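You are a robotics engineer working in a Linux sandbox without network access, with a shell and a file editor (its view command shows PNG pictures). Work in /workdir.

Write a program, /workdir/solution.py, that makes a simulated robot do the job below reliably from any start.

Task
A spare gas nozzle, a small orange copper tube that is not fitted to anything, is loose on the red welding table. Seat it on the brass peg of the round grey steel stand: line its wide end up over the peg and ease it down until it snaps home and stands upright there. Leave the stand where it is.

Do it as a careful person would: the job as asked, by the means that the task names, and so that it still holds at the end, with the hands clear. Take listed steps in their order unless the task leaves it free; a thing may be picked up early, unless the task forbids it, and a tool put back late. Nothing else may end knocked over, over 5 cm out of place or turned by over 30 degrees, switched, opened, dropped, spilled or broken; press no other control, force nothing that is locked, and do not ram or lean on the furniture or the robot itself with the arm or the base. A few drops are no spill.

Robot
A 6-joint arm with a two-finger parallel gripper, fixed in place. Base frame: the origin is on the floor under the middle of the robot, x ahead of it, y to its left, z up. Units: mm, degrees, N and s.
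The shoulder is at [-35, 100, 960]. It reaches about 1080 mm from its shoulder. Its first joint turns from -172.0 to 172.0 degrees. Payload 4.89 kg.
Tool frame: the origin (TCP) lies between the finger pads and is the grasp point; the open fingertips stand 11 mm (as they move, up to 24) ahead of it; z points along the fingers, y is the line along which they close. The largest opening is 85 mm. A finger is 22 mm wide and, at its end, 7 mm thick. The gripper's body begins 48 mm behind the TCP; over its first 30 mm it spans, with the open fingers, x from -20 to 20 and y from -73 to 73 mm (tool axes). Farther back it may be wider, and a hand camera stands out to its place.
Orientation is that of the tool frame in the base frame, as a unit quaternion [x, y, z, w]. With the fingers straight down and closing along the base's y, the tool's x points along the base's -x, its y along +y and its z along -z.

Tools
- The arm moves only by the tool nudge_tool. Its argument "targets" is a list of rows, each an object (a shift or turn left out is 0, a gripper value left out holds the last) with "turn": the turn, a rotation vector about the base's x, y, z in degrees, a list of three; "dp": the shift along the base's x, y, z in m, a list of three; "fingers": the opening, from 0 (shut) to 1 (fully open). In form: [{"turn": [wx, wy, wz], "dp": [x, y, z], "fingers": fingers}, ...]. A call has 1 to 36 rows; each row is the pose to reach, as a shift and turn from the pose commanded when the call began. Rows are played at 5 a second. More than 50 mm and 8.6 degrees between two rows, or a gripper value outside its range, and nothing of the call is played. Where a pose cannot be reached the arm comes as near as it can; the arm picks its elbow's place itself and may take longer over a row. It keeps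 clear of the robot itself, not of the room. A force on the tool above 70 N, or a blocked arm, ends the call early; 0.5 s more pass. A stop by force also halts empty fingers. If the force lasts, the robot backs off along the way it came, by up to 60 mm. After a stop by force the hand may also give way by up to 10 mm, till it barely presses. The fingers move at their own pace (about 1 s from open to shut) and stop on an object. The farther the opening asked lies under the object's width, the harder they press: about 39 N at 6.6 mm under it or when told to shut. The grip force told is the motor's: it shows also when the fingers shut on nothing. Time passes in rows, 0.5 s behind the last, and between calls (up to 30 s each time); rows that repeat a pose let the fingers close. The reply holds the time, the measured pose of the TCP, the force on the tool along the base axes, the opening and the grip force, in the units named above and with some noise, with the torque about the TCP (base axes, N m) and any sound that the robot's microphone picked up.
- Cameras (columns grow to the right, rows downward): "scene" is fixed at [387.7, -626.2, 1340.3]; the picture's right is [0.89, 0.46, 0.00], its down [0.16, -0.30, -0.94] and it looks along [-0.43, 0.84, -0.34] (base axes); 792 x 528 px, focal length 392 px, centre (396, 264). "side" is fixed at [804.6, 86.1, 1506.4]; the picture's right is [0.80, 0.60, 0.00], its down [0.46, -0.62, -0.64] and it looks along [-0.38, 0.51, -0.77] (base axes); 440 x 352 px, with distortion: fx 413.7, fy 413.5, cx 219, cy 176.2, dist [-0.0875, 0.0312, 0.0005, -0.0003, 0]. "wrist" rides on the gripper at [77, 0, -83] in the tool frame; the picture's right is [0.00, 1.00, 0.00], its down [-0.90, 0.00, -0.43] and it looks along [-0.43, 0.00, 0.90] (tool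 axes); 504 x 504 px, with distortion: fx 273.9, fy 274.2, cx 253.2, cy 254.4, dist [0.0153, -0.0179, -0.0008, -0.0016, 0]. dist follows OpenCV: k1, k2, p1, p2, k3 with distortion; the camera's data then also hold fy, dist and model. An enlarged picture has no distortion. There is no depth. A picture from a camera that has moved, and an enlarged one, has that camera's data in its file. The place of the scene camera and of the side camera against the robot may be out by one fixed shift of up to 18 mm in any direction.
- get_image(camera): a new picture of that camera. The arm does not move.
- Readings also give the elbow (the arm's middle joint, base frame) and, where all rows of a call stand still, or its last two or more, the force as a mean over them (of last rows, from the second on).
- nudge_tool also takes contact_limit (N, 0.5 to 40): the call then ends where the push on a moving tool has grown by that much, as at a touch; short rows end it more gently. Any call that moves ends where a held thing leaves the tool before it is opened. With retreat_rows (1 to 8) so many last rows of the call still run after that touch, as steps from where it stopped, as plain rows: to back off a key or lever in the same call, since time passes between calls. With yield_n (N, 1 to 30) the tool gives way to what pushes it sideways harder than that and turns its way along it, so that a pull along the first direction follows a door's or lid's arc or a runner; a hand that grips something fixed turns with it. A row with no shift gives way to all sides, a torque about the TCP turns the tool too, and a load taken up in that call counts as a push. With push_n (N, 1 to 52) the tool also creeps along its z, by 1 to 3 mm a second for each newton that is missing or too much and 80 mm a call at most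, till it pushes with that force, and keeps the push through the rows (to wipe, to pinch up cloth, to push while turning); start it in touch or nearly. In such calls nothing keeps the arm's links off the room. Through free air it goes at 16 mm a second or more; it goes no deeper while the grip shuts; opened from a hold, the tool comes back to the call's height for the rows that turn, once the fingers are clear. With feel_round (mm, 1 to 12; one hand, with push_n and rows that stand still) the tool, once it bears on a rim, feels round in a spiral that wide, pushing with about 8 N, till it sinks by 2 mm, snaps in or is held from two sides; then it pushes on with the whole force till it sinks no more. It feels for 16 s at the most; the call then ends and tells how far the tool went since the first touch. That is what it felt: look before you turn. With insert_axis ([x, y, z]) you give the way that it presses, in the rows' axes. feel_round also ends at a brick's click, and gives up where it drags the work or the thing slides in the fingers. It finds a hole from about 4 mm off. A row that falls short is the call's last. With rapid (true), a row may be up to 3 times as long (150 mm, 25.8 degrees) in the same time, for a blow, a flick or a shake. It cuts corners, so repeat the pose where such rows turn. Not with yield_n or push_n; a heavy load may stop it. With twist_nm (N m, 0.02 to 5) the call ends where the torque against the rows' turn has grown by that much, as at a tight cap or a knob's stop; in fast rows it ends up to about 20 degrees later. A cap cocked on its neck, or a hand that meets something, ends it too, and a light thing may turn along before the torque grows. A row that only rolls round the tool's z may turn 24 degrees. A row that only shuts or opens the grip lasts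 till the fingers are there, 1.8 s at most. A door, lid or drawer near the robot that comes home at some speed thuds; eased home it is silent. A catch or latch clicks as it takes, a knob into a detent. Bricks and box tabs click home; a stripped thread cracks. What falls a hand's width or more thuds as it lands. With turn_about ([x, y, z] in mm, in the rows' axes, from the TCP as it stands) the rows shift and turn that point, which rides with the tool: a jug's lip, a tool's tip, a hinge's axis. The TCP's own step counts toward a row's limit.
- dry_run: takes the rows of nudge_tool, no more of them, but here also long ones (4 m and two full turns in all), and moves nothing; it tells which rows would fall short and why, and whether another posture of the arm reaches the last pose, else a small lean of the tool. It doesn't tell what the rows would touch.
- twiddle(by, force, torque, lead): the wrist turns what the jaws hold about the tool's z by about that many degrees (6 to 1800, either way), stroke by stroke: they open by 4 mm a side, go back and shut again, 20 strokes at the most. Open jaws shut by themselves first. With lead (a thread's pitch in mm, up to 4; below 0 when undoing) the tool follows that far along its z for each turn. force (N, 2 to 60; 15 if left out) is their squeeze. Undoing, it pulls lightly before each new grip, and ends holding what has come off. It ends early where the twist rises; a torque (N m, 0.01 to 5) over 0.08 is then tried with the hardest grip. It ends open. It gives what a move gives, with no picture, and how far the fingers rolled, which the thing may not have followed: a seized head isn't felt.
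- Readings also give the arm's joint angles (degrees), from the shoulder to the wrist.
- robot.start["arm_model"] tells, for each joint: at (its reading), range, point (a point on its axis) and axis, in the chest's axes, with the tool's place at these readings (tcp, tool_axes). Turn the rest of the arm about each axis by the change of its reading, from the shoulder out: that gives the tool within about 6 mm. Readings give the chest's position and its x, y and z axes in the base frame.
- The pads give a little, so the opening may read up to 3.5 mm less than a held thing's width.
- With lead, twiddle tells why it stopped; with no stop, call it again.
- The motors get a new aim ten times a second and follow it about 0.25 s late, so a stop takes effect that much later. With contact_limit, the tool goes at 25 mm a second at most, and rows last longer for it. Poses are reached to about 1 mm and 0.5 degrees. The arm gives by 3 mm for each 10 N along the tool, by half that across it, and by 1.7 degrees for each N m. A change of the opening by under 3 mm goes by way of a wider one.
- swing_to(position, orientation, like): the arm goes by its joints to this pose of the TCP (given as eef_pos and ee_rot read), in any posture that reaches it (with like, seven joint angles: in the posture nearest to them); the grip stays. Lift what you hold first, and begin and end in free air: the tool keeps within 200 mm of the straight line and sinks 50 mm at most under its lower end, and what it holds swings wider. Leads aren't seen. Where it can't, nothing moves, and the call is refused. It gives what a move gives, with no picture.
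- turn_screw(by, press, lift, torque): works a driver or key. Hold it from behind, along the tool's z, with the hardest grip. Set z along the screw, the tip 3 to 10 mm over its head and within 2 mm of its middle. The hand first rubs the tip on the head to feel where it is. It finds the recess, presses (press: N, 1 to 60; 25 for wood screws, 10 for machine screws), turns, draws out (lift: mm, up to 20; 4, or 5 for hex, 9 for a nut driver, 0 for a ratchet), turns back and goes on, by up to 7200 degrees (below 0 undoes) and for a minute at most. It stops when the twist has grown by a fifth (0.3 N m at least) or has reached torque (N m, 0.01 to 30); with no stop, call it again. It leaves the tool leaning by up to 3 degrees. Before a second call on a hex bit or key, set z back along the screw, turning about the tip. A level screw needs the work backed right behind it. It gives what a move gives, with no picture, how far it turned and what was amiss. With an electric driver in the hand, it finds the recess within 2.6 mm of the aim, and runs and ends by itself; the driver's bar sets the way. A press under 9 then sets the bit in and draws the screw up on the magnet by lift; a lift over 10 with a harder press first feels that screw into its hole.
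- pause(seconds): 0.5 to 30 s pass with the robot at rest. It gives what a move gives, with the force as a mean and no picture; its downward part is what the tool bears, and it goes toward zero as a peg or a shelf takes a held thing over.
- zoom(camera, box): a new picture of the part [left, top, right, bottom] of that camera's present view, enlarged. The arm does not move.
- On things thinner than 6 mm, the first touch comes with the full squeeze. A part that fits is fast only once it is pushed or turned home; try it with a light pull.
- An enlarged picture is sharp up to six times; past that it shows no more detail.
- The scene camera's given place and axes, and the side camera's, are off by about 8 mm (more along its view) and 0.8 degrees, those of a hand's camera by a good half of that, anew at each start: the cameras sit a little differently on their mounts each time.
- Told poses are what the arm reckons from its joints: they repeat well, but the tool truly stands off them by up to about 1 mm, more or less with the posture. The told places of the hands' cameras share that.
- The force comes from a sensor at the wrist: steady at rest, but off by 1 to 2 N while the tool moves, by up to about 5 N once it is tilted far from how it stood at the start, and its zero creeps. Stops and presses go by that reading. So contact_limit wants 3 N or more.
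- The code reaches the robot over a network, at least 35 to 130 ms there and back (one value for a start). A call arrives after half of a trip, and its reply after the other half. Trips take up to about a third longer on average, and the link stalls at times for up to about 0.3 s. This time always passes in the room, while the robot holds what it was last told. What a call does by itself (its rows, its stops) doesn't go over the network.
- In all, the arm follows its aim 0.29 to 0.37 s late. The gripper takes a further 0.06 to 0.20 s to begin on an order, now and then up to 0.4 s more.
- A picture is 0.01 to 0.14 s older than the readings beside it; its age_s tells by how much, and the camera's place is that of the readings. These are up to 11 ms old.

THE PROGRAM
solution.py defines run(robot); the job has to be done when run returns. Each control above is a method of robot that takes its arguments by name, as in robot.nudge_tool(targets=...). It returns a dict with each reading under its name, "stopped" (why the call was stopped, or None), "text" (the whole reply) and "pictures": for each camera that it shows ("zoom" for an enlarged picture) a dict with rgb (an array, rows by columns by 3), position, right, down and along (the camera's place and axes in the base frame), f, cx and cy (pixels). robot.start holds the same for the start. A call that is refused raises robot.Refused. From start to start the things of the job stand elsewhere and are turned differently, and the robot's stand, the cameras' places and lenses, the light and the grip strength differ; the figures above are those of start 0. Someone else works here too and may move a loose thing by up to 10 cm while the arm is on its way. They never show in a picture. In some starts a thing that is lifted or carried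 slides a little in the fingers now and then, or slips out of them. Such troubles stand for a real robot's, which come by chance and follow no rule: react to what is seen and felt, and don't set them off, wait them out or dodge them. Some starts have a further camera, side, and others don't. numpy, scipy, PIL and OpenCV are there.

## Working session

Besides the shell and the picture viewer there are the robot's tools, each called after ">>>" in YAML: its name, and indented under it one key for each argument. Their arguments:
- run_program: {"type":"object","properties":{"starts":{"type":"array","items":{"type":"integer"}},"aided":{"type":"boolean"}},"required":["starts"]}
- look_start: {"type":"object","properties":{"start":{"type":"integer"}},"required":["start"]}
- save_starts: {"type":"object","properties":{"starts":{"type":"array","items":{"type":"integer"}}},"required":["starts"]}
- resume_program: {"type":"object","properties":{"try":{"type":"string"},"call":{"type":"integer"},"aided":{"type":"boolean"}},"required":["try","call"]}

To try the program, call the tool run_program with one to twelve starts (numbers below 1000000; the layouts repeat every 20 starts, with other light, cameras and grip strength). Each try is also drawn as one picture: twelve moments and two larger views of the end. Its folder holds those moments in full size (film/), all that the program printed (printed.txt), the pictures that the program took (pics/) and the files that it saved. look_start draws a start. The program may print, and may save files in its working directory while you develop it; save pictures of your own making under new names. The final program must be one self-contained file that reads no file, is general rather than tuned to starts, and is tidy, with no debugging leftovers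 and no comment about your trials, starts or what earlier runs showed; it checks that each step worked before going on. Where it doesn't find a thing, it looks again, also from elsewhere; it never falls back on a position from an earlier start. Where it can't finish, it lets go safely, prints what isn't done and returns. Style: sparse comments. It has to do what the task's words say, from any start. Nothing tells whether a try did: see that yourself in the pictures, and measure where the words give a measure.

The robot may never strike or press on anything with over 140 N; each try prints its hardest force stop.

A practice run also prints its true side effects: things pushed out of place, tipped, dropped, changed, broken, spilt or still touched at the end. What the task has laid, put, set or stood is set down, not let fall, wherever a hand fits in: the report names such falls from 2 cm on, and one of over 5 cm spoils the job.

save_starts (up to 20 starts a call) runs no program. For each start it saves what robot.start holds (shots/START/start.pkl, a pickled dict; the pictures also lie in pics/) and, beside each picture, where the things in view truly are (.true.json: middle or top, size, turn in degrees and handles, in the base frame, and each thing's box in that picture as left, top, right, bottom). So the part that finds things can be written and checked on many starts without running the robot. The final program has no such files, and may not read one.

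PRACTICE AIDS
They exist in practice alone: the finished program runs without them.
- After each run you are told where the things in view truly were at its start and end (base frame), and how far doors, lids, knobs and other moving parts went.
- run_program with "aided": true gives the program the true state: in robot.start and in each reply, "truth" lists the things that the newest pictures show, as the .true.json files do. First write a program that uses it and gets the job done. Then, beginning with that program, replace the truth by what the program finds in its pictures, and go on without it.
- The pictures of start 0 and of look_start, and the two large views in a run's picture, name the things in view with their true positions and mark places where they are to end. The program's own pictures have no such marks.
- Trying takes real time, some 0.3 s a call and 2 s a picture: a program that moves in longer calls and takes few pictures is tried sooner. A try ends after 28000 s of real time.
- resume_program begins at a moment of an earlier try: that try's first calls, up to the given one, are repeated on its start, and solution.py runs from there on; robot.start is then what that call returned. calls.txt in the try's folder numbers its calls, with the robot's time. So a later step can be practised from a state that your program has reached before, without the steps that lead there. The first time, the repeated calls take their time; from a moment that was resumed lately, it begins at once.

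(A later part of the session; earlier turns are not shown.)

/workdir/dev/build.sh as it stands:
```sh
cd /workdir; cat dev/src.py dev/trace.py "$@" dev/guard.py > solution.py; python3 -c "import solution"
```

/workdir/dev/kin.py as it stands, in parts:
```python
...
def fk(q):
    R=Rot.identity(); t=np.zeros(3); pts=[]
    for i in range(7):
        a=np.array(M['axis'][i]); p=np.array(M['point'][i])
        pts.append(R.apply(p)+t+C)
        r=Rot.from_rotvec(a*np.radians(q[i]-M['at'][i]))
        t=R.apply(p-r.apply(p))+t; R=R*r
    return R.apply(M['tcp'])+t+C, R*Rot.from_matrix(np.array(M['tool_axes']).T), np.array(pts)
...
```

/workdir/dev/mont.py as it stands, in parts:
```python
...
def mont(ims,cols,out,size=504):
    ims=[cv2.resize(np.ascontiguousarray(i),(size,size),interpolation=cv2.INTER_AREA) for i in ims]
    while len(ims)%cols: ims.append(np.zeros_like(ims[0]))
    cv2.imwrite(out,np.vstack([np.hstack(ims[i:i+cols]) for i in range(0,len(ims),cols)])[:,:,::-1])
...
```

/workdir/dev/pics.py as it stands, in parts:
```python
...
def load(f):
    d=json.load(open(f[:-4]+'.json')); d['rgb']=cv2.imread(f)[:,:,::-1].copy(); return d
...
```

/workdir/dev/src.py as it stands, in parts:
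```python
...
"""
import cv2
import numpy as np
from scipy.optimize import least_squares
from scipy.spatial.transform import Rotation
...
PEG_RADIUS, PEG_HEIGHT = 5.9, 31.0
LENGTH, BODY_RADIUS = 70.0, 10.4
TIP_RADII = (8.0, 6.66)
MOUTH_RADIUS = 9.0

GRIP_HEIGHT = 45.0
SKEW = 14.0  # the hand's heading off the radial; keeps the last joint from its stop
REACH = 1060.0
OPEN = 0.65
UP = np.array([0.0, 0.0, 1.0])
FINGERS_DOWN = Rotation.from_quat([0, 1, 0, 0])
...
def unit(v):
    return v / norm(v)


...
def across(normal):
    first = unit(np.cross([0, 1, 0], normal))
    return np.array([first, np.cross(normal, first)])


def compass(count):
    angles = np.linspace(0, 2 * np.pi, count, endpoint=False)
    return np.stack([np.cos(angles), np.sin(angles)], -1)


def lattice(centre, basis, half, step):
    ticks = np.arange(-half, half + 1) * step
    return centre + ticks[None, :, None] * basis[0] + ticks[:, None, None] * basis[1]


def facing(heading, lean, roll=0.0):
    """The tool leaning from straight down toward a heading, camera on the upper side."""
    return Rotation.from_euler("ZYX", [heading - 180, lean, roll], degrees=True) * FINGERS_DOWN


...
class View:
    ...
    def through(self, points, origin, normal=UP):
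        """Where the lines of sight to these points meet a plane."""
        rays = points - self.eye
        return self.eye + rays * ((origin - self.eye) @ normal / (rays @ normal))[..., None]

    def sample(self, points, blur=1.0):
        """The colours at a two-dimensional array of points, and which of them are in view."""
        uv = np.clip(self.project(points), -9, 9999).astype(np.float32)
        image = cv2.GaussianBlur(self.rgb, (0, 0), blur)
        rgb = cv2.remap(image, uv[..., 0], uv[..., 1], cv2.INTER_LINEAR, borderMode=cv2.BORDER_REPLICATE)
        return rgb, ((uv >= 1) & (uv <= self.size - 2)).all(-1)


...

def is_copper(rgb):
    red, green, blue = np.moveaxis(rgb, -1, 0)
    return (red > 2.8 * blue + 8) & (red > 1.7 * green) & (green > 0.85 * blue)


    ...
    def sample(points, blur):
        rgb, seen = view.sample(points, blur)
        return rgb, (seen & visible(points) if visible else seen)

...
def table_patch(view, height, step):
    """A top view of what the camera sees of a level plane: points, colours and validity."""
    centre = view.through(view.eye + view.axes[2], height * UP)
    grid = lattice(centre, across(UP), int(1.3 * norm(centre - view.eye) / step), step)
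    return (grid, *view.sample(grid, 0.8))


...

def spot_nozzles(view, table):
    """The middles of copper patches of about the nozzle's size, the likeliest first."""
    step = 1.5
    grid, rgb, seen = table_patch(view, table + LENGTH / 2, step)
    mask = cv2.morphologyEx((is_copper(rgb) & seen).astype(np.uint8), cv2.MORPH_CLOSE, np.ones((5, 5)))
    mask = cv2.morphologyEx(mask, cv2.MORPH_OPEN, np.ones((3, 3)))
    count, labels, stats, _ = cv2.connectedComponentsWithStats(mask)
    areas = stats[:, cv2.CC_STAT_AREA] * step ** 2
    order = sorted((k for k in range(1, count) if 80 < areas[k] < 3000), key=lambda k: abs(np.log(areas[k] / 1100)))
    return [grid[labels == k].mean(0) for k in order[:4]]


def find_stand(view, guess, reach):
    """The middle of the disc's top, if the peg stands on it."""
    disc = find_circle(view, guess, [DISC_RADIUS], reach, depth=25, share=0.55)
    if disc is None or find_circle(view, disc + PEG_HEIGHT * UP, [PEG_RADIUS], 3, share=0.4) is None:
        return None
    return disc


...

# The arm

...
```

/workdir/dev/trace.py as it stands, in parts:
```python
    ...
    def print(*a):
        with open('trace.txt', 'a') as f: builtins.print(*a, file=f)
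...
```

>>> run_program:
  starts: [0,2,3,4,6,7,8,12,13,14,15,16]
  aided: true

```text
start 0: the program ran to its end; ended at 67 s after 41 calls; force stops 0; side effects: nozzle stand/cap tipped; picture: runs/013_start0/film.png
truly, at the start (base frame, mm): nozzle stand middle [648.0, 497.0, 777.0], turned -4.0 degrees
truly, at the end (base frame, mm): nozzle stand middle [648.0, 497.0, 777.0], turned -4.0 degrees; new gas nozzle middle [660.0, 560.0, 772.0], turned 161.0 degrees

start 2: the program ran to its end; ended at 68 s after 43 calls; force stops 0; side effects: nozzle stand/cap tipped; picture: runs/013_start2/film.png
truly, at the start (base frame, mm): nozzle stand middle [634.0, 499.0, 777.0], turned -179.0 degrees
truly, at the end (base frame, mm): nozzle stand middle [634.0, 499.0, 777.0], turned -179.0 degrees; new gas nozzle middle [686.0, 482.0, 760.0], turned 4.0 degrees

start 3: the program ran to its end; ended at 92 s after 61 calls; force stops 0; side effects: nozzle stand/cap tipped; picture: runs/013_start3/film.png
truly, at the start (base frame, mm): nozzle stand middle [716.0, 538.0, 777.0], turned -61.0 degrees; thin test plate middle [530.0, 675.0, 769.0], turned -50.0 degrees; thick test plate middle [531.0, 668.0, 762.0], turned -42.0 degrees; welded test plate middle [547.0, 681.0, 774.0], turned -7.0 degrees; steel base plate middle [430.0, 725.0, 754.0], turned -45.0 degrees
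truly, at the end (base frame, mm): nozzle stand middle [716.0, 538.0, 777.0], turned -61.0 degrees; new gas nozzle middle [862.0, 543.0, 760.0], turned -162.0 degrees; welded test plate middle [547.0, 681.0, 774.0], turned -7.0 degrees; thick test plate middle [531.0, 668.0, 762.0], turned -42.0 degrees; thin test plate middle [530.0, 675.0, 769.0], turned -50.0 degrees
truly, parts that move: torch trigger slides from 0 (shut) to 5 (open) mm: -0 at the start, -0 to -0 on the way, -0 at the end

start 4: the program ran to its end; ended at 72 s after 47 calls; force stops 0; side effects: nozzle stand/cap tipped; picture: runs/013_start4/film.png
truly, at the start (base frame, mm): nozzle stand middle [467.0, 588.0, 777.0], turned 146.0 degrees
truly, at the end (base frame, mm): nozzle stand middle [467.0, 588.0, 777.0], turned 146.0 degrees; new gas nozzle middle [724.0, 525.0, 760.0], turned 156.0 degrees

start 6: the program ran to its end; ended at 59 s after 43 calls; force stops 0; side effects: nozzle stand/cap tipped; picture: runs/013_start6/film.png
truly, at the start (base frame, mm): nozzle stand middle [794.0, 672.0, 777.0], turned 153.0 degrees; new gas nozzle middle [742.0, 460.0, 785.0], turned -45.0 degrees
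truly, at the end (base frame, mm): nozzle stand middle [794.0, 672.0, 777.0], turned 153.0 degrees; new gas nozzle middle [677.0, 481.0, 760.0], turned -41.0 degrees

start 7: the program ran to its end; ended at 67 s after 49 calls; force stops 0; side effects: nozzle stand/cap tipped; picture: runs/013_start7/film.png
truly, at the start (base frame, mm): nozzle stand middle [436.0, 818.0, 777.0], turned -63.0 degrees
truly, at the end (base frame, mm): nozzle stand middle [436.0, 818.0, 777.0], turned -63.0 degrees; new gas nozzle middle [477.0, 855.0, 760.0], turned -152.0 degrees; thick test plate middle [496.0, 1057.0, 762.0], turned -42.0 degrees; thin test plate middle [495.0, 1063.0, 769.0], turned -50.0 degrees; welded test plate middle [511.0, 1070.0, 774.0], turned -7.0 degrees; steel base plate middle [395.0, 1114.0, 754.0], turned -45.0 degrees; tacked steel tee middle [375.0, 1184.0, 786.0], turned -45.0 degrees

start 8: the program ran to its end; ended at 56 s after 43 calls; force stops 0; side effects: nozzle stand/cap tipped; picture: runs/013_start8/film.png
truly, at the start (base frame, mm): nozzle stand middle [697.0, 474.0, 777.0], turned -122.0 degrees
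truly, at the end (base frame, mm): nozzle stand middle [697.0, 474.0, 777.0], turned -122.0 degrees; new gas nozzle middle [794.0, 509.0, 760.0], turned 23.0 degrees

start 12: the program ran to its end; ended at 56 s after 43 calls; force stops 0; side effects: nozzle stand/cap tipped; picture: runs/013_start12/film.png
truly, at the start (base frame, mm): nozzle stand middle [610.0, 691.0, 777.0], turned 146.0 degrees
truly, at the end (base frame, mm): nozzle stand middle [610.0, 691.0, 777.0], turned 146.0 degrees; new gas nozzle middle [680.0, 620.0, 760.0], turned -15.0 degrees; thick test plate middle [531.0, 1022.0, 762.0], turned -42.0 degrees; welded test plate middle [547.0, 1035.0, 774.0], turned -7.0 degrees; thin test plate middle [530.0, 1028.0, 769.0], turned -50.0 degrees

start 13: the program ran to its end; ended at 56 s after 43 calls; force stops 0; side effects: nozzle stand/cap tipped; picture: runs/013_start13/film.png
truly, at the start (base frame, mm): nozzle stand middle [845.0, 640.0, 777.0], turned 142.0 degrees; new gas nozzle middle [813.0, 530.0, 785.0], turned -45.0 degrees
truly, at the end (base frame, mm): nozzle stand middle [845.0, 642.0, 777.0], turned 142.0 degrees; new gas nozzle middle [784.0, 592.0, 760.0], turned -180.0 degrees

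start 14: the program ran to its end; ended at 60 s after 43 calls; force stops 0; side effects: nozzle stand/cap tipped; picture: runs/013_start14/film.png
truly, at the start (base frame, mm): nozzle stand middle [633.0, 504.0, 777.0], turned 10.0 degrees
truly, at the end (base frame, mm): nozzle stand middle [633.0, 504.0, 777.0], turned 10.0 degrees; new gas nozzle middle [716.0, 474.0, 760.0], turned 55.0 degrees

start 15: the program ran to its end; ended at 62 s after 41 calls; force stops 0; side effects: nozzle stand/cap tipped; picture: runs/013_start15/film.png
truly, at the start (base frame, mm): nozzle stand middle [581.0, 542.0, 777.0], turned 156.0 degrees
truly, at the end (base frame, mm): nozzle stand middle [581.0, 542.0, 777.0], turned 156.0 degrees; new gas nozzle middle [693.0, 530.0, 760.0], turned 119.0 degrees

start 16: the program ran to its end; ended at 64 s after 41 calls; force stops 0; side effects: nozzle stand/cap tipped; picture: runs/013_start16/film.png
truly, at the start (base frame, mm): nozzle stand middle [645.0, 641.0, 777.0], turned 52.0 degrees
truly, at the end (base frame, mm): nozzle stand middle [645.0, 641.0, 777.0], turned 52.0 degrees; new gas nozzle middle [629.0, 572.0, 760.0], turned -55.0 degrees
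```

```bash
cd /workdir && cat dev/mont.py; cat > dev/ly.py <<'EOF'
import sys,glob,pickle,numpy as np,cv2
sys.path.insert(0,'/workdir/dev')
import src
from mont import mont
def data(pat='013_*'):
    out=[]
    for f in sorted(glob.glob(f'/workdir/runs/{pat}/lying.pkl'),key=lambda f:int(f.split('start')[1].split('/')[0])):
        d=pickle.load(open(f,'rb')); vs=[]
        for kind,dd,t in d['log']:
            v=src.View.__new__(src.View); v.__dict__.update(dd); v.rgb=v.rgb.astype(np.float32); vs.append((kind,v,t))
        out.append((f.split('/')[-2],vs,d['stand'],d['table']))
    return out
if __name__=='__main__':
    ims=[]
    for n,vs,s,t in data():
        for k in (2,3):
            im=vs[k][1].rgb.astype(np.uint8).copy(); cv2.putText(im,n[4:],(5,30),0,1,(255,255,0),2); ims.append(im)
    mont(ims,6,'/workdir/v.png',300)
EOF
python3 dev/ly.py
```

```text
import sys,pickle,numpy as np,cv2
def mont(ims,cols,out,size=504):
    ims=[cv2.resize(np.ascontiguousarray(i),(size,size),interpolation=cv2.INTER_AREA) for i in ims]
    while len(ims)%cols: ims.append(np.zeros_like(ims[0]))
    cv2.imwrite(out,np.vstack([np.hstack(ims[i:i+cols]) for i in range(0,len(ims),cols)])[:,:,::-1])
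if __name__=='__main__':
    L=pickle.load(open(sys.argv[1]+'/log.pkl','rb'))
    ims=[]
    for k,(t,r) in enumerate(L):
        for c,p in r['pictures'].items():
            im=p['rgb'].copy(); cv2.putText(im,f'{k} {t}',(5,20),0,.7,(255,255,0),2); ims.append(im)
    if len(sys.argv)>2: ims=[ims[int(i)] for i in sys.argv[2].split(',')]
    mont(ims,4,'v.png',450)
```

View /workdir/v.png

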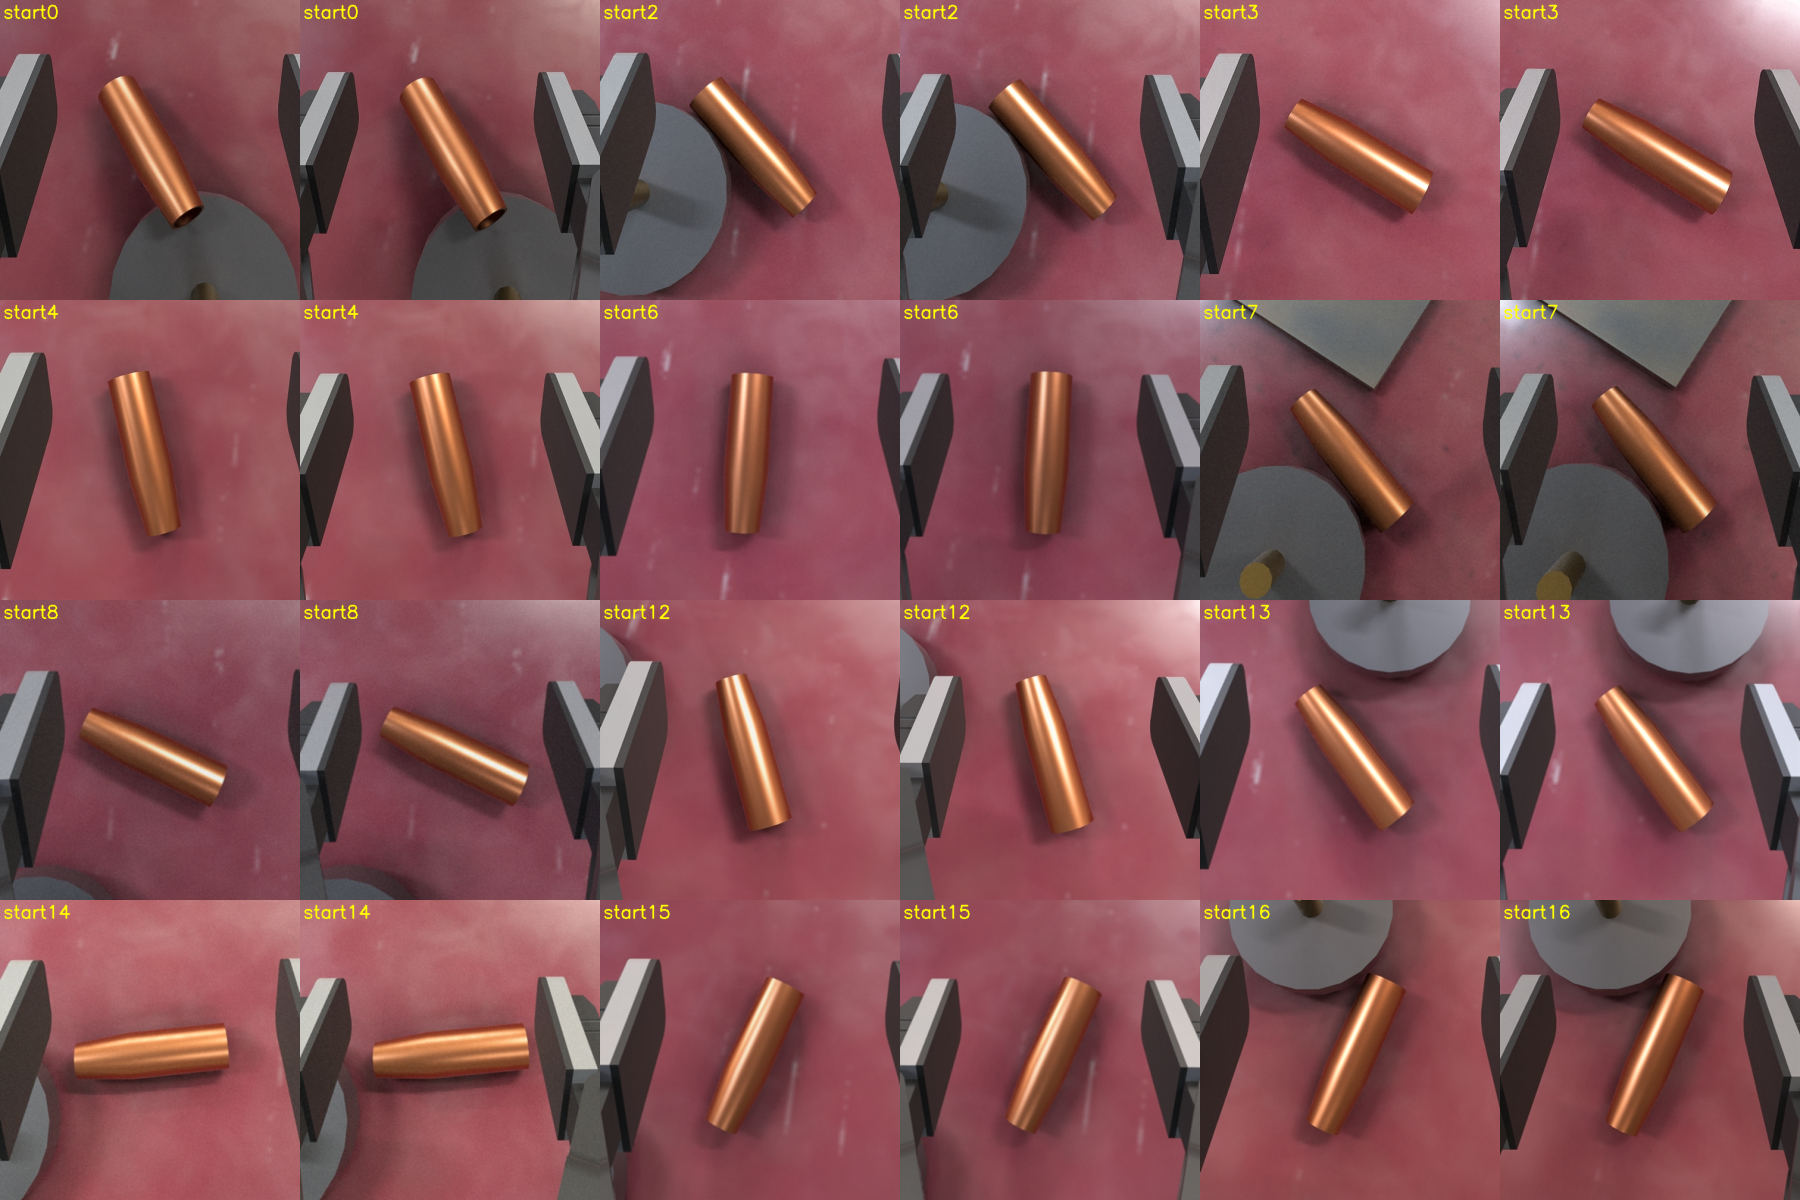

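```bash
cd /workdir && cat dev/t_survey.py; python3 - <<'EOF'
import sys; sys.path.insert(0,'dev')
from ly import *
def mask(rgb):
    red, green, blue = np.moveaxis(rgb, -1, 0)
    dark=(red > 2.8 * blue + 8) & (red > 1.7 * green) & (green > 0.85 * blue)
    lit=(green > 1.25*blue+3) & (red > 1.3*green)
    return dark,lit
ims=[]
for n,vs,s,t in data():
    v=vs[2][1]; rgb=cv2.GaussianBlur(v.rgb,(0,0),1.5); d,l=mask(rgb)
    im=v.rgb.astype(np.uint8).copy(); im[d]=(0,0,255); im[l]=(0,255,0); ims.append(im)
    v=vs[0][1]; rgb=cv2.GaussianBlur(v.rgb,(0,0),.8); d,l=mask(rgb)
    im=v.rgb.astype(np.uint8).copy(); im[d]=(0,0,255); im[l]=(0,255,0); ims.append(im)
mont(ims,6,'v.png',300)
print(v.rgb.shape, vs[2][1].rgb.shape)
from kin import *
print(M['range'])
EOF
```

```text
import sys,pickle,json,time; sys.path.insert(0,'dev')
from src import *
np.set_printoptions(precision=0,suppress=True,linewidth=200)
for i in range(20):
    L=pickle.load(open(f'runs/00{5 if i<10 else 6}_start{i}/log.pkl','rb'))
    S=np.array(json.load(open(f'shots/{i}/pics/000_scene.true.json'))['things'][0]['centre'])
    for k in (0,1):
        v=View(L[k][1]['pictures']['wrist'])
        print(i,k,'stand',[(s-S)[:2] for s in spot_stands(v,750)],'noz',[n[:2] for n in spot_nozzles(v,750)])
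(504, 504, 3) (504, 504, 3)
[[-170.0, 170.0], [-95.0, 112.0], [0.0, 0.0], [2.0, 164.0], [-66.0, 273.0], [-170.0, 170.0], [-175.0, 175.0]]
```

View /workdir/v.png

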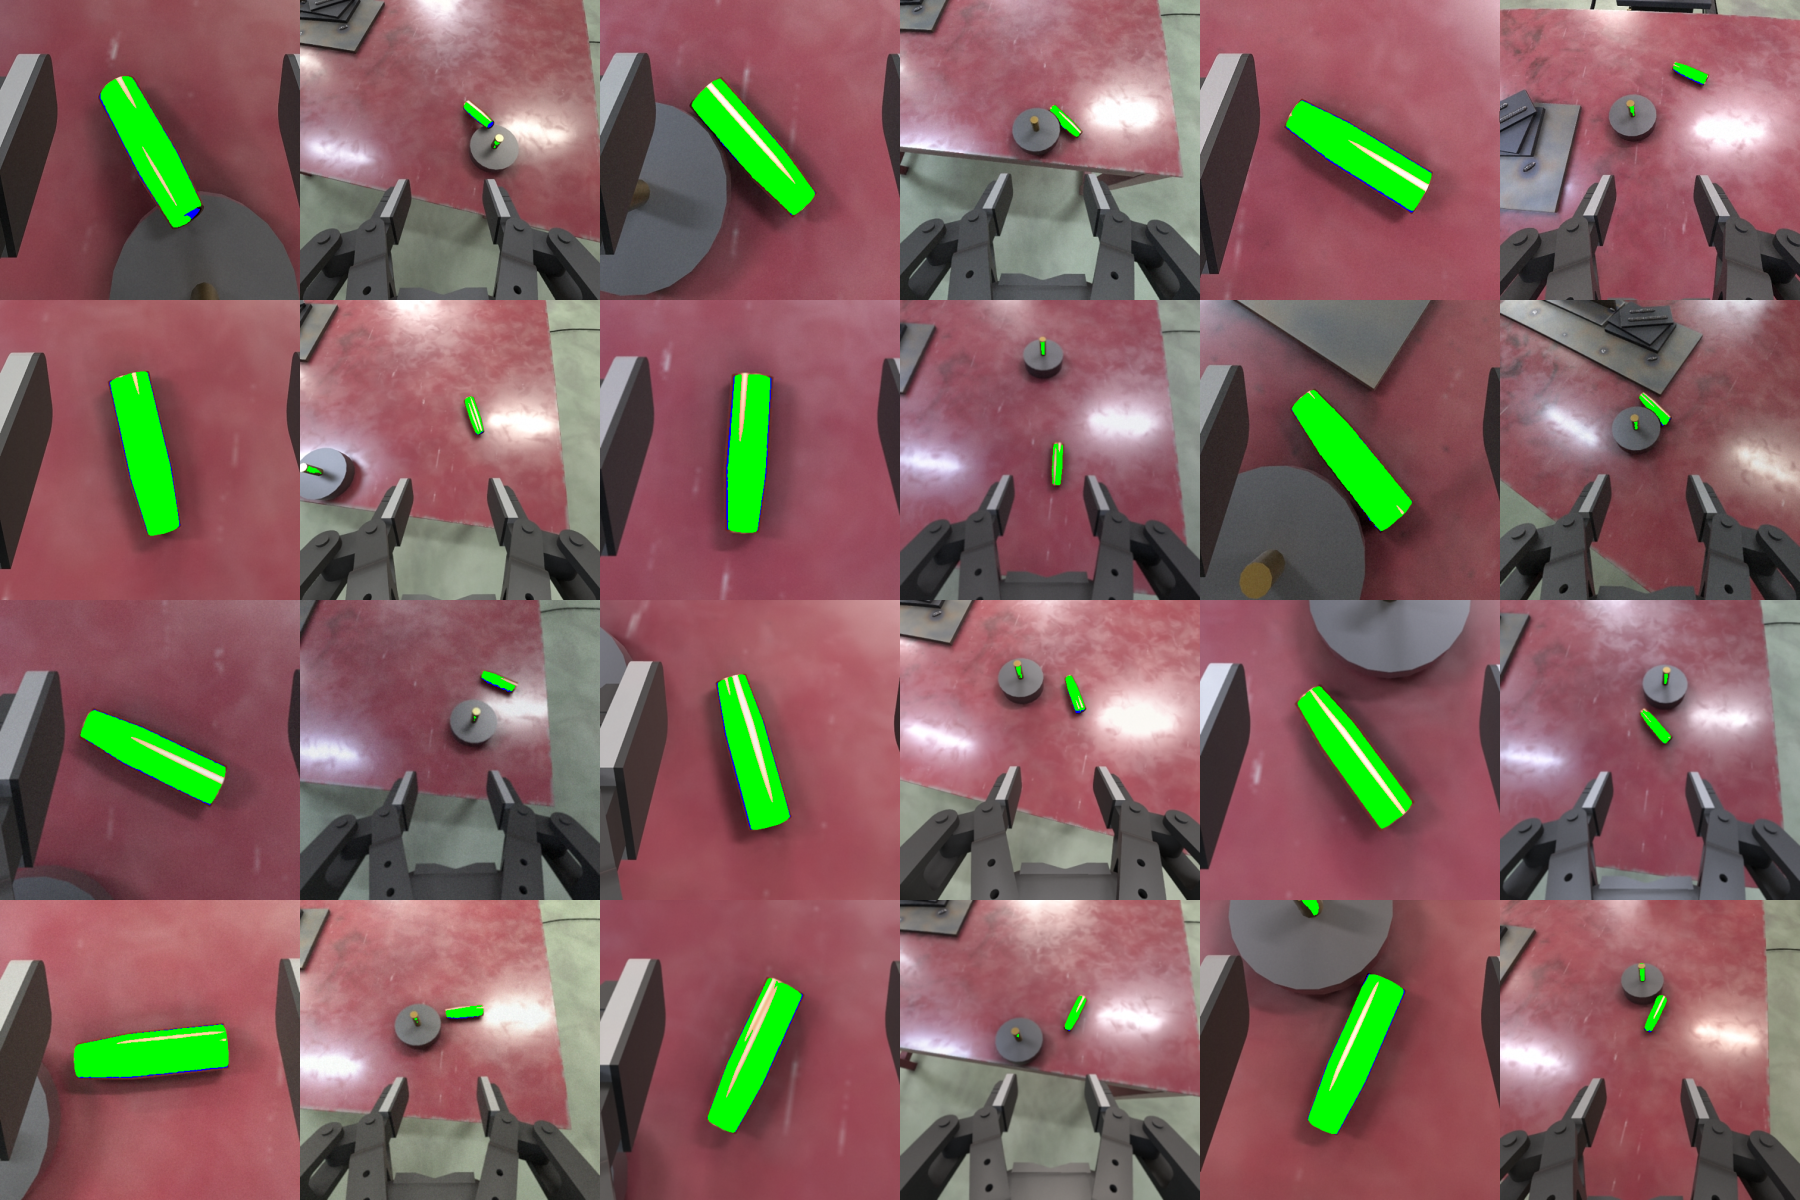

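```bash
cd /workdir && cat > dev/t_reach.py <<'EOF'
import sys; sys.path.insert(0,'dev')
from kin import *
from src import facing
np.set_printoptions(precision=0,suppress=True,linewidth=170)
hub=(C+np.array(M['point'][0]))*[1,1,0]
print(np.array(M['point'])+C, M['axis'], np.array(M['tcp'])+C)
rows=[]
for lean,psis in ((47,(8,30,60,90,120,150,180,210,240,270,300,336)),(25,(8,90,180,270)),(0,(8,)),(-43,(180,)),(60,(14,))):
  for psi in psis:
    out=[]
    for z in (778,860,950):
        R=facing(40+psi,lean)
        def f(x):
            q=np.array([x[0],x[1],0,20,x[2],x[3],x[4]]); a,b,_=fk(q)
            p=hub+[x[5]*np.cos(np.radians(40)),x[5]*np.sin(np.radians(40)),z]
            return np.r_[a-p,(b*R.inv()).as_rotvec()*300]
        s=least_squares(f,[32,70,90,90,(170-psi+180)%360-180 if 0 else 175-psi,900])
        x=s.x; pts=fk(np.array([x[0],x[1],0,20,x[2],x[3],x[4]]))[2]
        zt=facing(psi,lean).apply([0,0,1]); rows.append((*zt,z,x[5])); out.append((x[5],x[4],pts[4][2]-z,np.abs(s.fun).max()))
    print(lean,psi,np.array(out).ravel())
A=np.array(rows)
def m(p): 
    L,R,zs,k=p; return L*A[:,0]+k*A[:,1]+np.sqrt(R*R-(L*A[:,1])**2-(A[:,3]-L*A[:,2]-zs)**2)-A[:,4]
s=least_squares(m,[250,900,960,0]); print(s.x,np.abs(s.fun).max(),s.fun.std())
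s=least_squares(lambda p:m([*p,0]),[250,900,960]); print(s.x,np.abs(s.fun).max(),s.fun.std()); print(s.fun)
EOF
python3 dev/t_reach.py; grep -l "grasp->False" runs/*/trace.txt
```

```text
[[  60.    0.  960.]
 [ -35.  100.  960.]
 [ -35.  100.  960.]
 [ -16.  -63. 1374.]
 [ 262.  203. 1297.]
 [ 174.  295. 1297.]
 [ 246.  364. 1197.]] [[0.0, 0.0, 1.0], [-0.6919, 0.722, 0.0], [0.0, 0.0, 0.0], [-0.6919, 0.722, 0.0], [0.6919, -0.722, 0.0], [-0.722, -0.6919, -0.0016], [0.0012, 0.001, -1.0]] [ 247.  364. 1055.]
47 8 [1055.  167.   94.    0. 1060.  167.   94.    0. 1055.  167.   94.    0.]
47 30 [1039.  146.  104.    0. 1043.  146.  104.    0. 1037.  146.  104.    0.]
47 60 [987. 107. 144.   0. 986. 107. 144.   0. 977. 107. 144.   0.]
47 90 [891.  62. 199.   0. 885.  62. 199.   0. 868.  62. 200.   0.]
47 120 [790.  31. 228.   0. 781.  31. 228.   0. 760.  31. 228.   0.]
47 150 [725.  11. 237.   0. 715.  11. 237.   0. 694.  10. 237.   0.]
47 180 [704.  -6. 238.   0. 695.  -6. 238.   0. 674.  -6. 238.   0.]
47 210 [730. -24. 232.   0. 720. -24. 232.   0. 700. -24. 232.   0.]
47 240 [800. -48. 214.   0. 792. -48. 214.   0. 774. -48. 214.   0.]
47 270 [897. -86. 170.   0. 894. -86. 170.   0. 881. -86. 170.   0.]
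47 300 [ 976. -129.  119.    0.  979. -129.  119.    0.  971. -129.  119.    0.]
47 336 [1039. -166.   94.    0. 1044. -166.   94.    0. 1040. -166.   94.    0.]
25 8 [1007.  164.  179.    0. 1003.  164.  179.    0.  989.  164.  179.    0.]
25 90 [907.  74. 231.   0. 897.  73. 231.   0. 877.  73. 232.   0.]
25 180 [799.  -8. 261.   0. 787.  -8. 261.   0. 763.  -8. 261.   0.]
25 270 [908. -92. 218.   0. 900. -92. 218.   0. 881. -92. 218.   0.]
0 8 [912. 164. 242.   0. 902. 163. 242.   0. 881. 163. 242.   0.]
-43 180 [1050.   -6.  109.    0. 1053.   -6.  109.    0. 1047.   -6.  109.    0.]
60 14 [1058.  166.   37.    0. 1069.  166.   37.    0. 1071.  166.   37.    0.]
[ 246.  893. 1000.   -5.] 33.62846538983422 15.068018720520024
[ 245.  893. 1000.] 34.22693592940823 15.197503703224319
[ 14.  10.   7.   3.   1.  -1. -19. -18. -15. -18. -11.  -1.  -2.   9.  21.   7.  18.  31.   7.  18.  32.   2.  12.  25. -12.  -3.   8. -24. -20. -14.  -9. -10. -10.
  13.  10.   7. -11. -12. -11. -20. -14.  -7. -10.  -2.   9. -21. -17. -12. -20. -15.  -9.   9.   6.   4.  34.  29.  24.]
runs/008_start40/trace.txt
runs/008_start41/trace.txt
```

```bash
cd /workdir && for r in 008_start40 008_start41; do cut -c1-170 runs/$r/trace.txt | head -16; echo; done; grep -c "sight_tip->None" runs/01[01]*/trace.txt | grep -v ":0"
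```

```text
spot_stands->[] 
spot_stands->[[656.  495.7 773. ]] 
calibrate->True (array([648.7, 494.8, 772.7]), array([-8. ,  0.5,  6.7]), np.float64(41.8))
spot_nozzles->[[746.5 529.4 784.7]] 
sight_tip->None 
spot_nozzles->[[739.7 525.1 784.7]] 
sight_tip->[743.2 528.2 799. ] 
sight_tip->None 
grasp->False (55.1, 0.0, 'None')
spot_nozzles->[[745.5 529.  784.7]] 
sight_tip->None 
spot_nozzles->[[739.3 525.9 784.7]] 
sight_tip->[743.2 528.1 800.2] 
sight_tip->None 
grasp->False (55.1, 0.1, 'None')
spot_nozzles->[[744.8 528.7 784.7]] 

spot_stands->[[629.2 564.1 773. ]] 
calibrate->True (array([629.7, 564.2, 773.1]), array([-0.6, -0.7, -1. ]), np.float64(42.6))
spot_nozzles->[[781.8 570.7 785.1]] 
sight_tip->[776.3 565.3 780.2] 
sight_tip->[775.8 565.9 794.2] 
  ! 25.8 [776.3 565.4 772.8] 55.1 STOP []
grasp->False (55.1, 0.1, 'None')
spot_nozzles->[[777.6 568.  785.1]] 
sight_tip->[776.8 565.9 819.5] 
sight_tip->[776.5 566.  820. ] 
sight_tip->[776.1 566.1 819.9] 
grasp->True (20.3, 39.8, '[[ 16.8   0.2 -18. ] [-30.5   0.   33.6]]')
sight_held->view ('[[ 16.9  -1.1 -18.3] [-30.4  -0.7  33.4]]', 'mouth', array([775.4, 566.9, 824.3]), 'tilt', 0.5)
sight_held->view ('[[ 17.2  -1.1 -18. ] [-30.   -0.8  33.6]]', 'mouth', array([629.5, 564.5, 824.4]), 'tilt', 0.4)
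find_peg->[629.4 564.4 804.1] 
sight_held->view ('[[ 17.1  -1.  -18.4] [-30.1  -0.5  33.3]]', 'mouth', array([629.6, 564.1, 809.4]), 'tilt', 0.4)

runs/011_start63/trace.txt:1
```

```bash
cd /workdir && cp dev/src.py dev/src_v1.py && python3 - <<'EOF'
s=open('dev/src.py').read()
head=s[:s.index('# The arm')]

def rep(a,b):
    global head
    assert head.count(a)==1,a
    head=head.replace(a,b)

rep('''import cv2
import numpy as np
''','''from itertools import product

import cv2
import numpy as np
''')
rep('''LENGTH, BODY_RADIUS = 70.0, 10.4
''','''LENGTH, BODY_LENGTH, BODY_RADIUS = 70.0, 46.0, 10.4
''')
rep('''GRIP_HEIGHT = 45.0
SKEW = 14.0  # the hand's heading off the radial; keeps the last joint from its stop
REACH = 1060.0
OPEN = 0.65
''','''SKEW = 14.0  # the hand's usual heading off the radial
SKEWS = (5.0, 338.0)  # between these the last joint stays off its stops
MAX_LEAN = 50.0  # leaning more would bring the wrist down to the table
REACH = 1060.0
FULL_OPENING, PAD_WIDTH = 85.0, 22.0
HOVER_HEIGHT = 160.0
''')
rep('''    first = unit(np.cross([0, 1, 0], normal))
''','''    first = unit(np.cross(np.eye(3)[np.abs(normal).argmin()], normal))
''')
rep('''def facing(heading''','''def rings(base, axis, sizes):
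    """Points on circles round an axis, each given by its radius and its distance from the base."""
    circle = compass(40) @ across(axis)
    return np.vstack([base + distance * axis + radius * circle for radius, distance in sizes])


def heading_of(v):
    return np.degrees(np.arctan2(v[1], v[0]))


def finger_length(opening):
    return np.interp(opening, (20, 40, 70, 85), (24, 22, 15.5, 11))


def facing(heading''')
rep('''def is_copper(rgb):
    red, green, blue = np.moveaxis(rgb, -1, 0)
    return (red > 2.8 * blue + 8) & (red > 1.7 * green) & (green > 0.85 * blue)
''','''def is_dark_copper(rgb):
    red, green, blue = np.moveaxis(rgb, -1, 0)
    return (red > 2.8 * blue + 8) & (red > 1.7 * green) & (green > 0.85 * blue)


def is_copper(rgb):
    red, green, blue = np.moveaxis(rgb, -1, 0)
    return is_dark_copper(rgb) | ((green > 1.25 * blue + 3) & (red > 1.3 * green))


def patches(mask, step):
    """The connected parts of a mask with cells of `step` mm, bridged over highlights."""
    for operation, size in ((cv2.MORPH_CLOSE, 8), (cv2.MORPH_OPEN, 4)):
        mask = cv2.morphologyEx(mask.astype(np.uint8), operation, np.ones((int(size / step) | 1,) * 2))
    count, labels = cv2.connectedComponents(mask)
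    return [labels == k for k in range(1, count)]
''')
a=head.index('def spot_nozzles'); b=head.index('def find_stand')
head=head[:a]+'''def spot_nozzles(view, table):
    """The middles of copper patches of about the nozzle's size, the likeliest first."""
    step = 1.2
    grid, rgb, seen = table_patch(view, table + LENGTH / 2, step)
    dark = is_dark_copper(rgb)
    found = []
    for patch in patches(is_copper(rgb) & seen, step):
        area = patch.sum() * step ** 2
        if 550 < area < 3500 or (area <= 550 and dark[patch].sum() * step ** 2 > 80):
            found.append((abs(np.log(area / 1100)), grid[patch].mean(0)))
    return [middle for _, middle in sorted(found, key=lambda item: item[0])[:4]]


'''+head[b:]
head+='''def find_silhouette(view, guess):
    """Points that cover the copper patch of a lying nozzle's size near the guess."""
    step = 0.4
    grid = lattice(guess, across(UP), int(LENGTH / step), step)
    rgb, seen = view.sample(grid, 1.5)
    patch = max(patches(is_copper(rgb) & seen, step), key=np.sum, default=None)
    return grid[patch] if patch is not None and 850 < patch.sum() * step ** 2 < 2200 else None


def find_lying(views, silhouettes):
    """Tip and mouth of the loose nozzle whose outline matches the silhouettes."""
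    middle = silhouettes[0].mean(0)
    sizes = ((BODY_RADIUS, 0), (BODY_RADIUS, BODY_LENGTH), (TIP_RADII[0], LENGTH))

    def extents(points):
        return (points[:, :2] @ compass(48).T).max(0)

    def ends(x):
        axis = unit(np.array([np.cos(x[3]), np.sin(x[3]), x[4]]))
        return x[:3] + LENGTH / 2 * np.array([axis, -axis])

    def miss(x):
        tip, mouth = ends(x)
        rims = rings(mouth, unit(tip - mouth), sizes)
        return np.concatenate([extents(view.through(rims, middle)) for view in views]) - seen - x[5]

    seen = np.concatenate([extents(points) for points in silhouettes])
    fits = (least_squares(miss, [*middle, np.arctan2(s, c), 0, 0], loss="soft_l1", f_scale=0.5) for c, s in compass(6))
    fit = min(fits, key=lambda fit: fit.cost)
    if np.abs(fit.fun).mean() > 0.6 or abs(fit.x[4]) > 1.2 or abs(fit.x[5]) > 1.5:
        return None
    return ends(fit.x)


'''
open('dev/head.py','w').write(head)
EOF
cp dev/head.py dev/src.py
cat > dev/t_lying.py <<'EOF'
import sys,time; sys.path.insert(0,'dev')
from ly import *
import src
from src import *
np.set_printoptions(precision=1,suppress=True,linewidth=200)
ls=src.least_squares
F=[]
def spy(*a,**k):
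    r=ls(*a,**k); F.append(r); return r
src.least_squares=spy
for n,vs,S,T in data(*sys.argv[1:]):
    t=vs[2][2][0]; N=np.array(t['centre'])
    g=[spot_nozzles(vs[k][1],T) for k in (0,1)]
    guess=np.append(g[0][0][:2],T+10.4); t0=time.time(); F.clear()
    views=[vs[2][1],vs[0][1]]; sil=[find_silhouette(v,guess) for v in views]
    e=find_lying(views,sil); F.sort(key=lambda f:f.cost)
    other=[f for f in F if np.cos(f.x[3]-F[0].x[3])<0][0]
    print(n,[[ (x-N)[:2] for x in gg] for gg in g],[round(len(s)*.16) for s in sil],None if e is None else e.mean(0)-N,t['tilt'],F[0].x[4:].round(2).tolist(),np.abs(F[0].fun).mean().round(2),np.abs(other.fun).mean().round(2),round(time.time()-t0,1))
EOF
python3 dev/t_lying.py; python3 dev/t_survey.py | sed 's/array//g' | cut -c1-150
```

```text
013_start0 [[array([-9.1, -6.9])], [array([-12.5,  -4.4])]] [1413, 958] None 68 [0.52, 0.77] 1.23 1.49 0.2
013_start2 [[array([-9.5, -4.9])], [array([-14. ,  -9.8])]] [1319, 912] None 90 [0.09, 1.58] 1.2 1.5 0.1
013_start3 [[array([-19.7, -12.7])], [array([-21.2,  -8.2])]] [1323, 1712] None 90 [-0.04, 1.72] 1.1 1.41 0.1
013_start4 [[array([-12.4,  -6.6])], [array([-16.2,  -2.3])]] [1326, 1270] [-1.6 -0.3  0.9] 90 [0.02, 1.47] 0.59 1.09 0.1
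013_start6 [[array([-3.6, -3.6])], [array([-13.7,  -5. ])]] [1265, 933] None 90 [0.4, 1.14] 0.72 1.29 0.7
013_start7 [[array([ -3.7, -17.4])], [array([-10.8, -15.8])]] [1323, 1003] None 90 [-0.11, 1.14] 0.8 1.04 0.1
013_start8 [[array([-20.6,  -6.4])], [array([-24.1,  -3.7])]] [1283, 1330] None 90 [-0.01, 2.14] 2.06 2.2 0.1
013_start12 [[array([-12.3, -13.1])], [array([-15.4,  -7. ])]] [1333, 1301] [0.1 0.4 1. ] 90 [-0.06, 1.24] 0.56 0.9 0.2
013_start13 [[array([ -5.6, -10.6])], [array([-11.2,  -4.5])]] [1275, 1144] None 90 [-0.21, 1.37] 0.86 1.0 0.1
013_start14 [[array([-11.6, -10.6])], [array([-18.6,  -5.5])]] [1336, 1421] None 90 [0.02, 1.58] 1.07 1.5 0.1
013_start15 [[array([-8.6, -9.2])], [array([-13.9,  -8. ])]] [1307, 1177] [ 1.1 -0.3 -0.8] 90 [0.13, 1.41] 0.56 1.09 0.3
013_start16 [[array([-5.2, -9.7])], [array([-11.2,  -7.6])]] [1354, 1409] [1.3 0.8 2.5] 90 [0.03, 1.29] 0.47 1.08 0.1
0 0 stand [([-9.,  3.]), ([ -51., -517.])] noz [([734., 532.])]
0 1 stand [([-7., -2.])] noz [([738., 530.])]
1 0 stand [([ -1., -10.])] noz [([774., 555.])]
1 1 stand [([-1., -5.])] noz [([775., 561.])]
2 0 stand [([1., 1.])] noz [([813., 529.])]
2 1 stand [([1., 1.])] noz [([820., 533.])]
3 0 stand [([7., 8.])] noz [([750., 173.])]
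3 1 stand [([17.,  1.]), ([-15.,  -9.])] noz [([325., 933.]), ([334., 896.])]
4 0 stand [] noz [([742., 536.])]
4 1 stand [([-3., -0.])] noz [([750., 532.])]
5 0 stand [] noz [([739., 537.])]
5 1 stand [([-2.,  8.])] noz [([746., 537.])]
6 0 stand [([-2., -4.]), ([-14., -32.])] noz [([741., 458.])]
6 1 stand [([-7., -3.])] noz [([734., 458.])]
7 0 stand [] noz [([710., 576.])]
7 1 stand [([-0.,  7.])] noz [([711., 567.])]
8 0 stand [([3., 4.])] noz [([745., 536.])]
8 1 stand [([-0.,  6.])] noz [([744., 538.])]
9 0 stand [([5., 8.]), ([ -5., -20.])] noz [([748., 538.])]
9 1 stand [([4., 7.])] noz [([750., 536.])]
10 0 stand [([-1., -7.]), ([-183., -455.])] noz [([743., 173.])]
10 1 stand [([ 0., -3.]), ([-34.,  -5.])] noz [([329., 910.])]
11 0 stand [([4., 6.])] noz [([783., 502.])]
11 1 stand [([-1.,  6.])] noz [([778., 502.])]
12 0 stand [] noz [([755., 535.])]
12 1 stand [([12.,  8.])] noz [([753., 535.])]
13 0 stand [([7., 6.])] noz [([818., 533.])]
13 1 stand [([11.,  5.])] noz [([828., 534.])]
14 0 stand [([-7.,  1.])] noz [([736., 464.])]
14 1 stand [([-10.,   3.])] noz [([731., 464.])]
15 0 stand [([ 2., -8.])] noz [([806., 516.])]
15 1 stand [([-3., -3.])] noz [([805., 526.])]
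16 0 stand [([-3., 17.]), ([ -9., -15.])] noz [([596., 473.])]
16 1 stand [([-4.,  4.])] noz [([596., 461.])]
17 0 stand [([  0., -10.])] noz [([673., 526.])]
17 1 stand [([ 5., -7.]), ([-27., -23.])] noz [([676., 524.])]
18 0 stand [([-9.,  3.])] noz [([732., 535.])]
18 1 stand [([-12.,   1.])] noz [([727., 531.])]
19 0 stand [([-1.,  6.]), ([  9., -24.])] noz [([707., 503.])]
19 1 stand [([-1.,  5.])] noz [([706., 501.])]
```

```bash
cd /workdir && cat > dev/t_sil.py <<'EOF'
import sys,time; sys.path.insert(0,'dev')
from ly import *
from src import *
ims=[]
for n,vs,S,T in data(*sys.argv[1:]):
    N=np.array(vs[2][2][0]['centre'])
    for v in (vs[2][1],vs[0][1]):
        g=lattice(N,across(UP),125,.4); rgb,_=v.sample(g,1.)
        s=find_silhouette(v,N); im=rgb.astype(np.uint8).copy()
        ij=((s-N)@across(UP).T/.4+125).round().astype(np.int32)
        cv2.polylines(im,[cv2.convexHull(ij)],True,(0,255,255),1); ims.append(im)
mont(ims,6,'v.png',300)
EOF
python3 dev/t_sil.py
```

```text
(no output)
```

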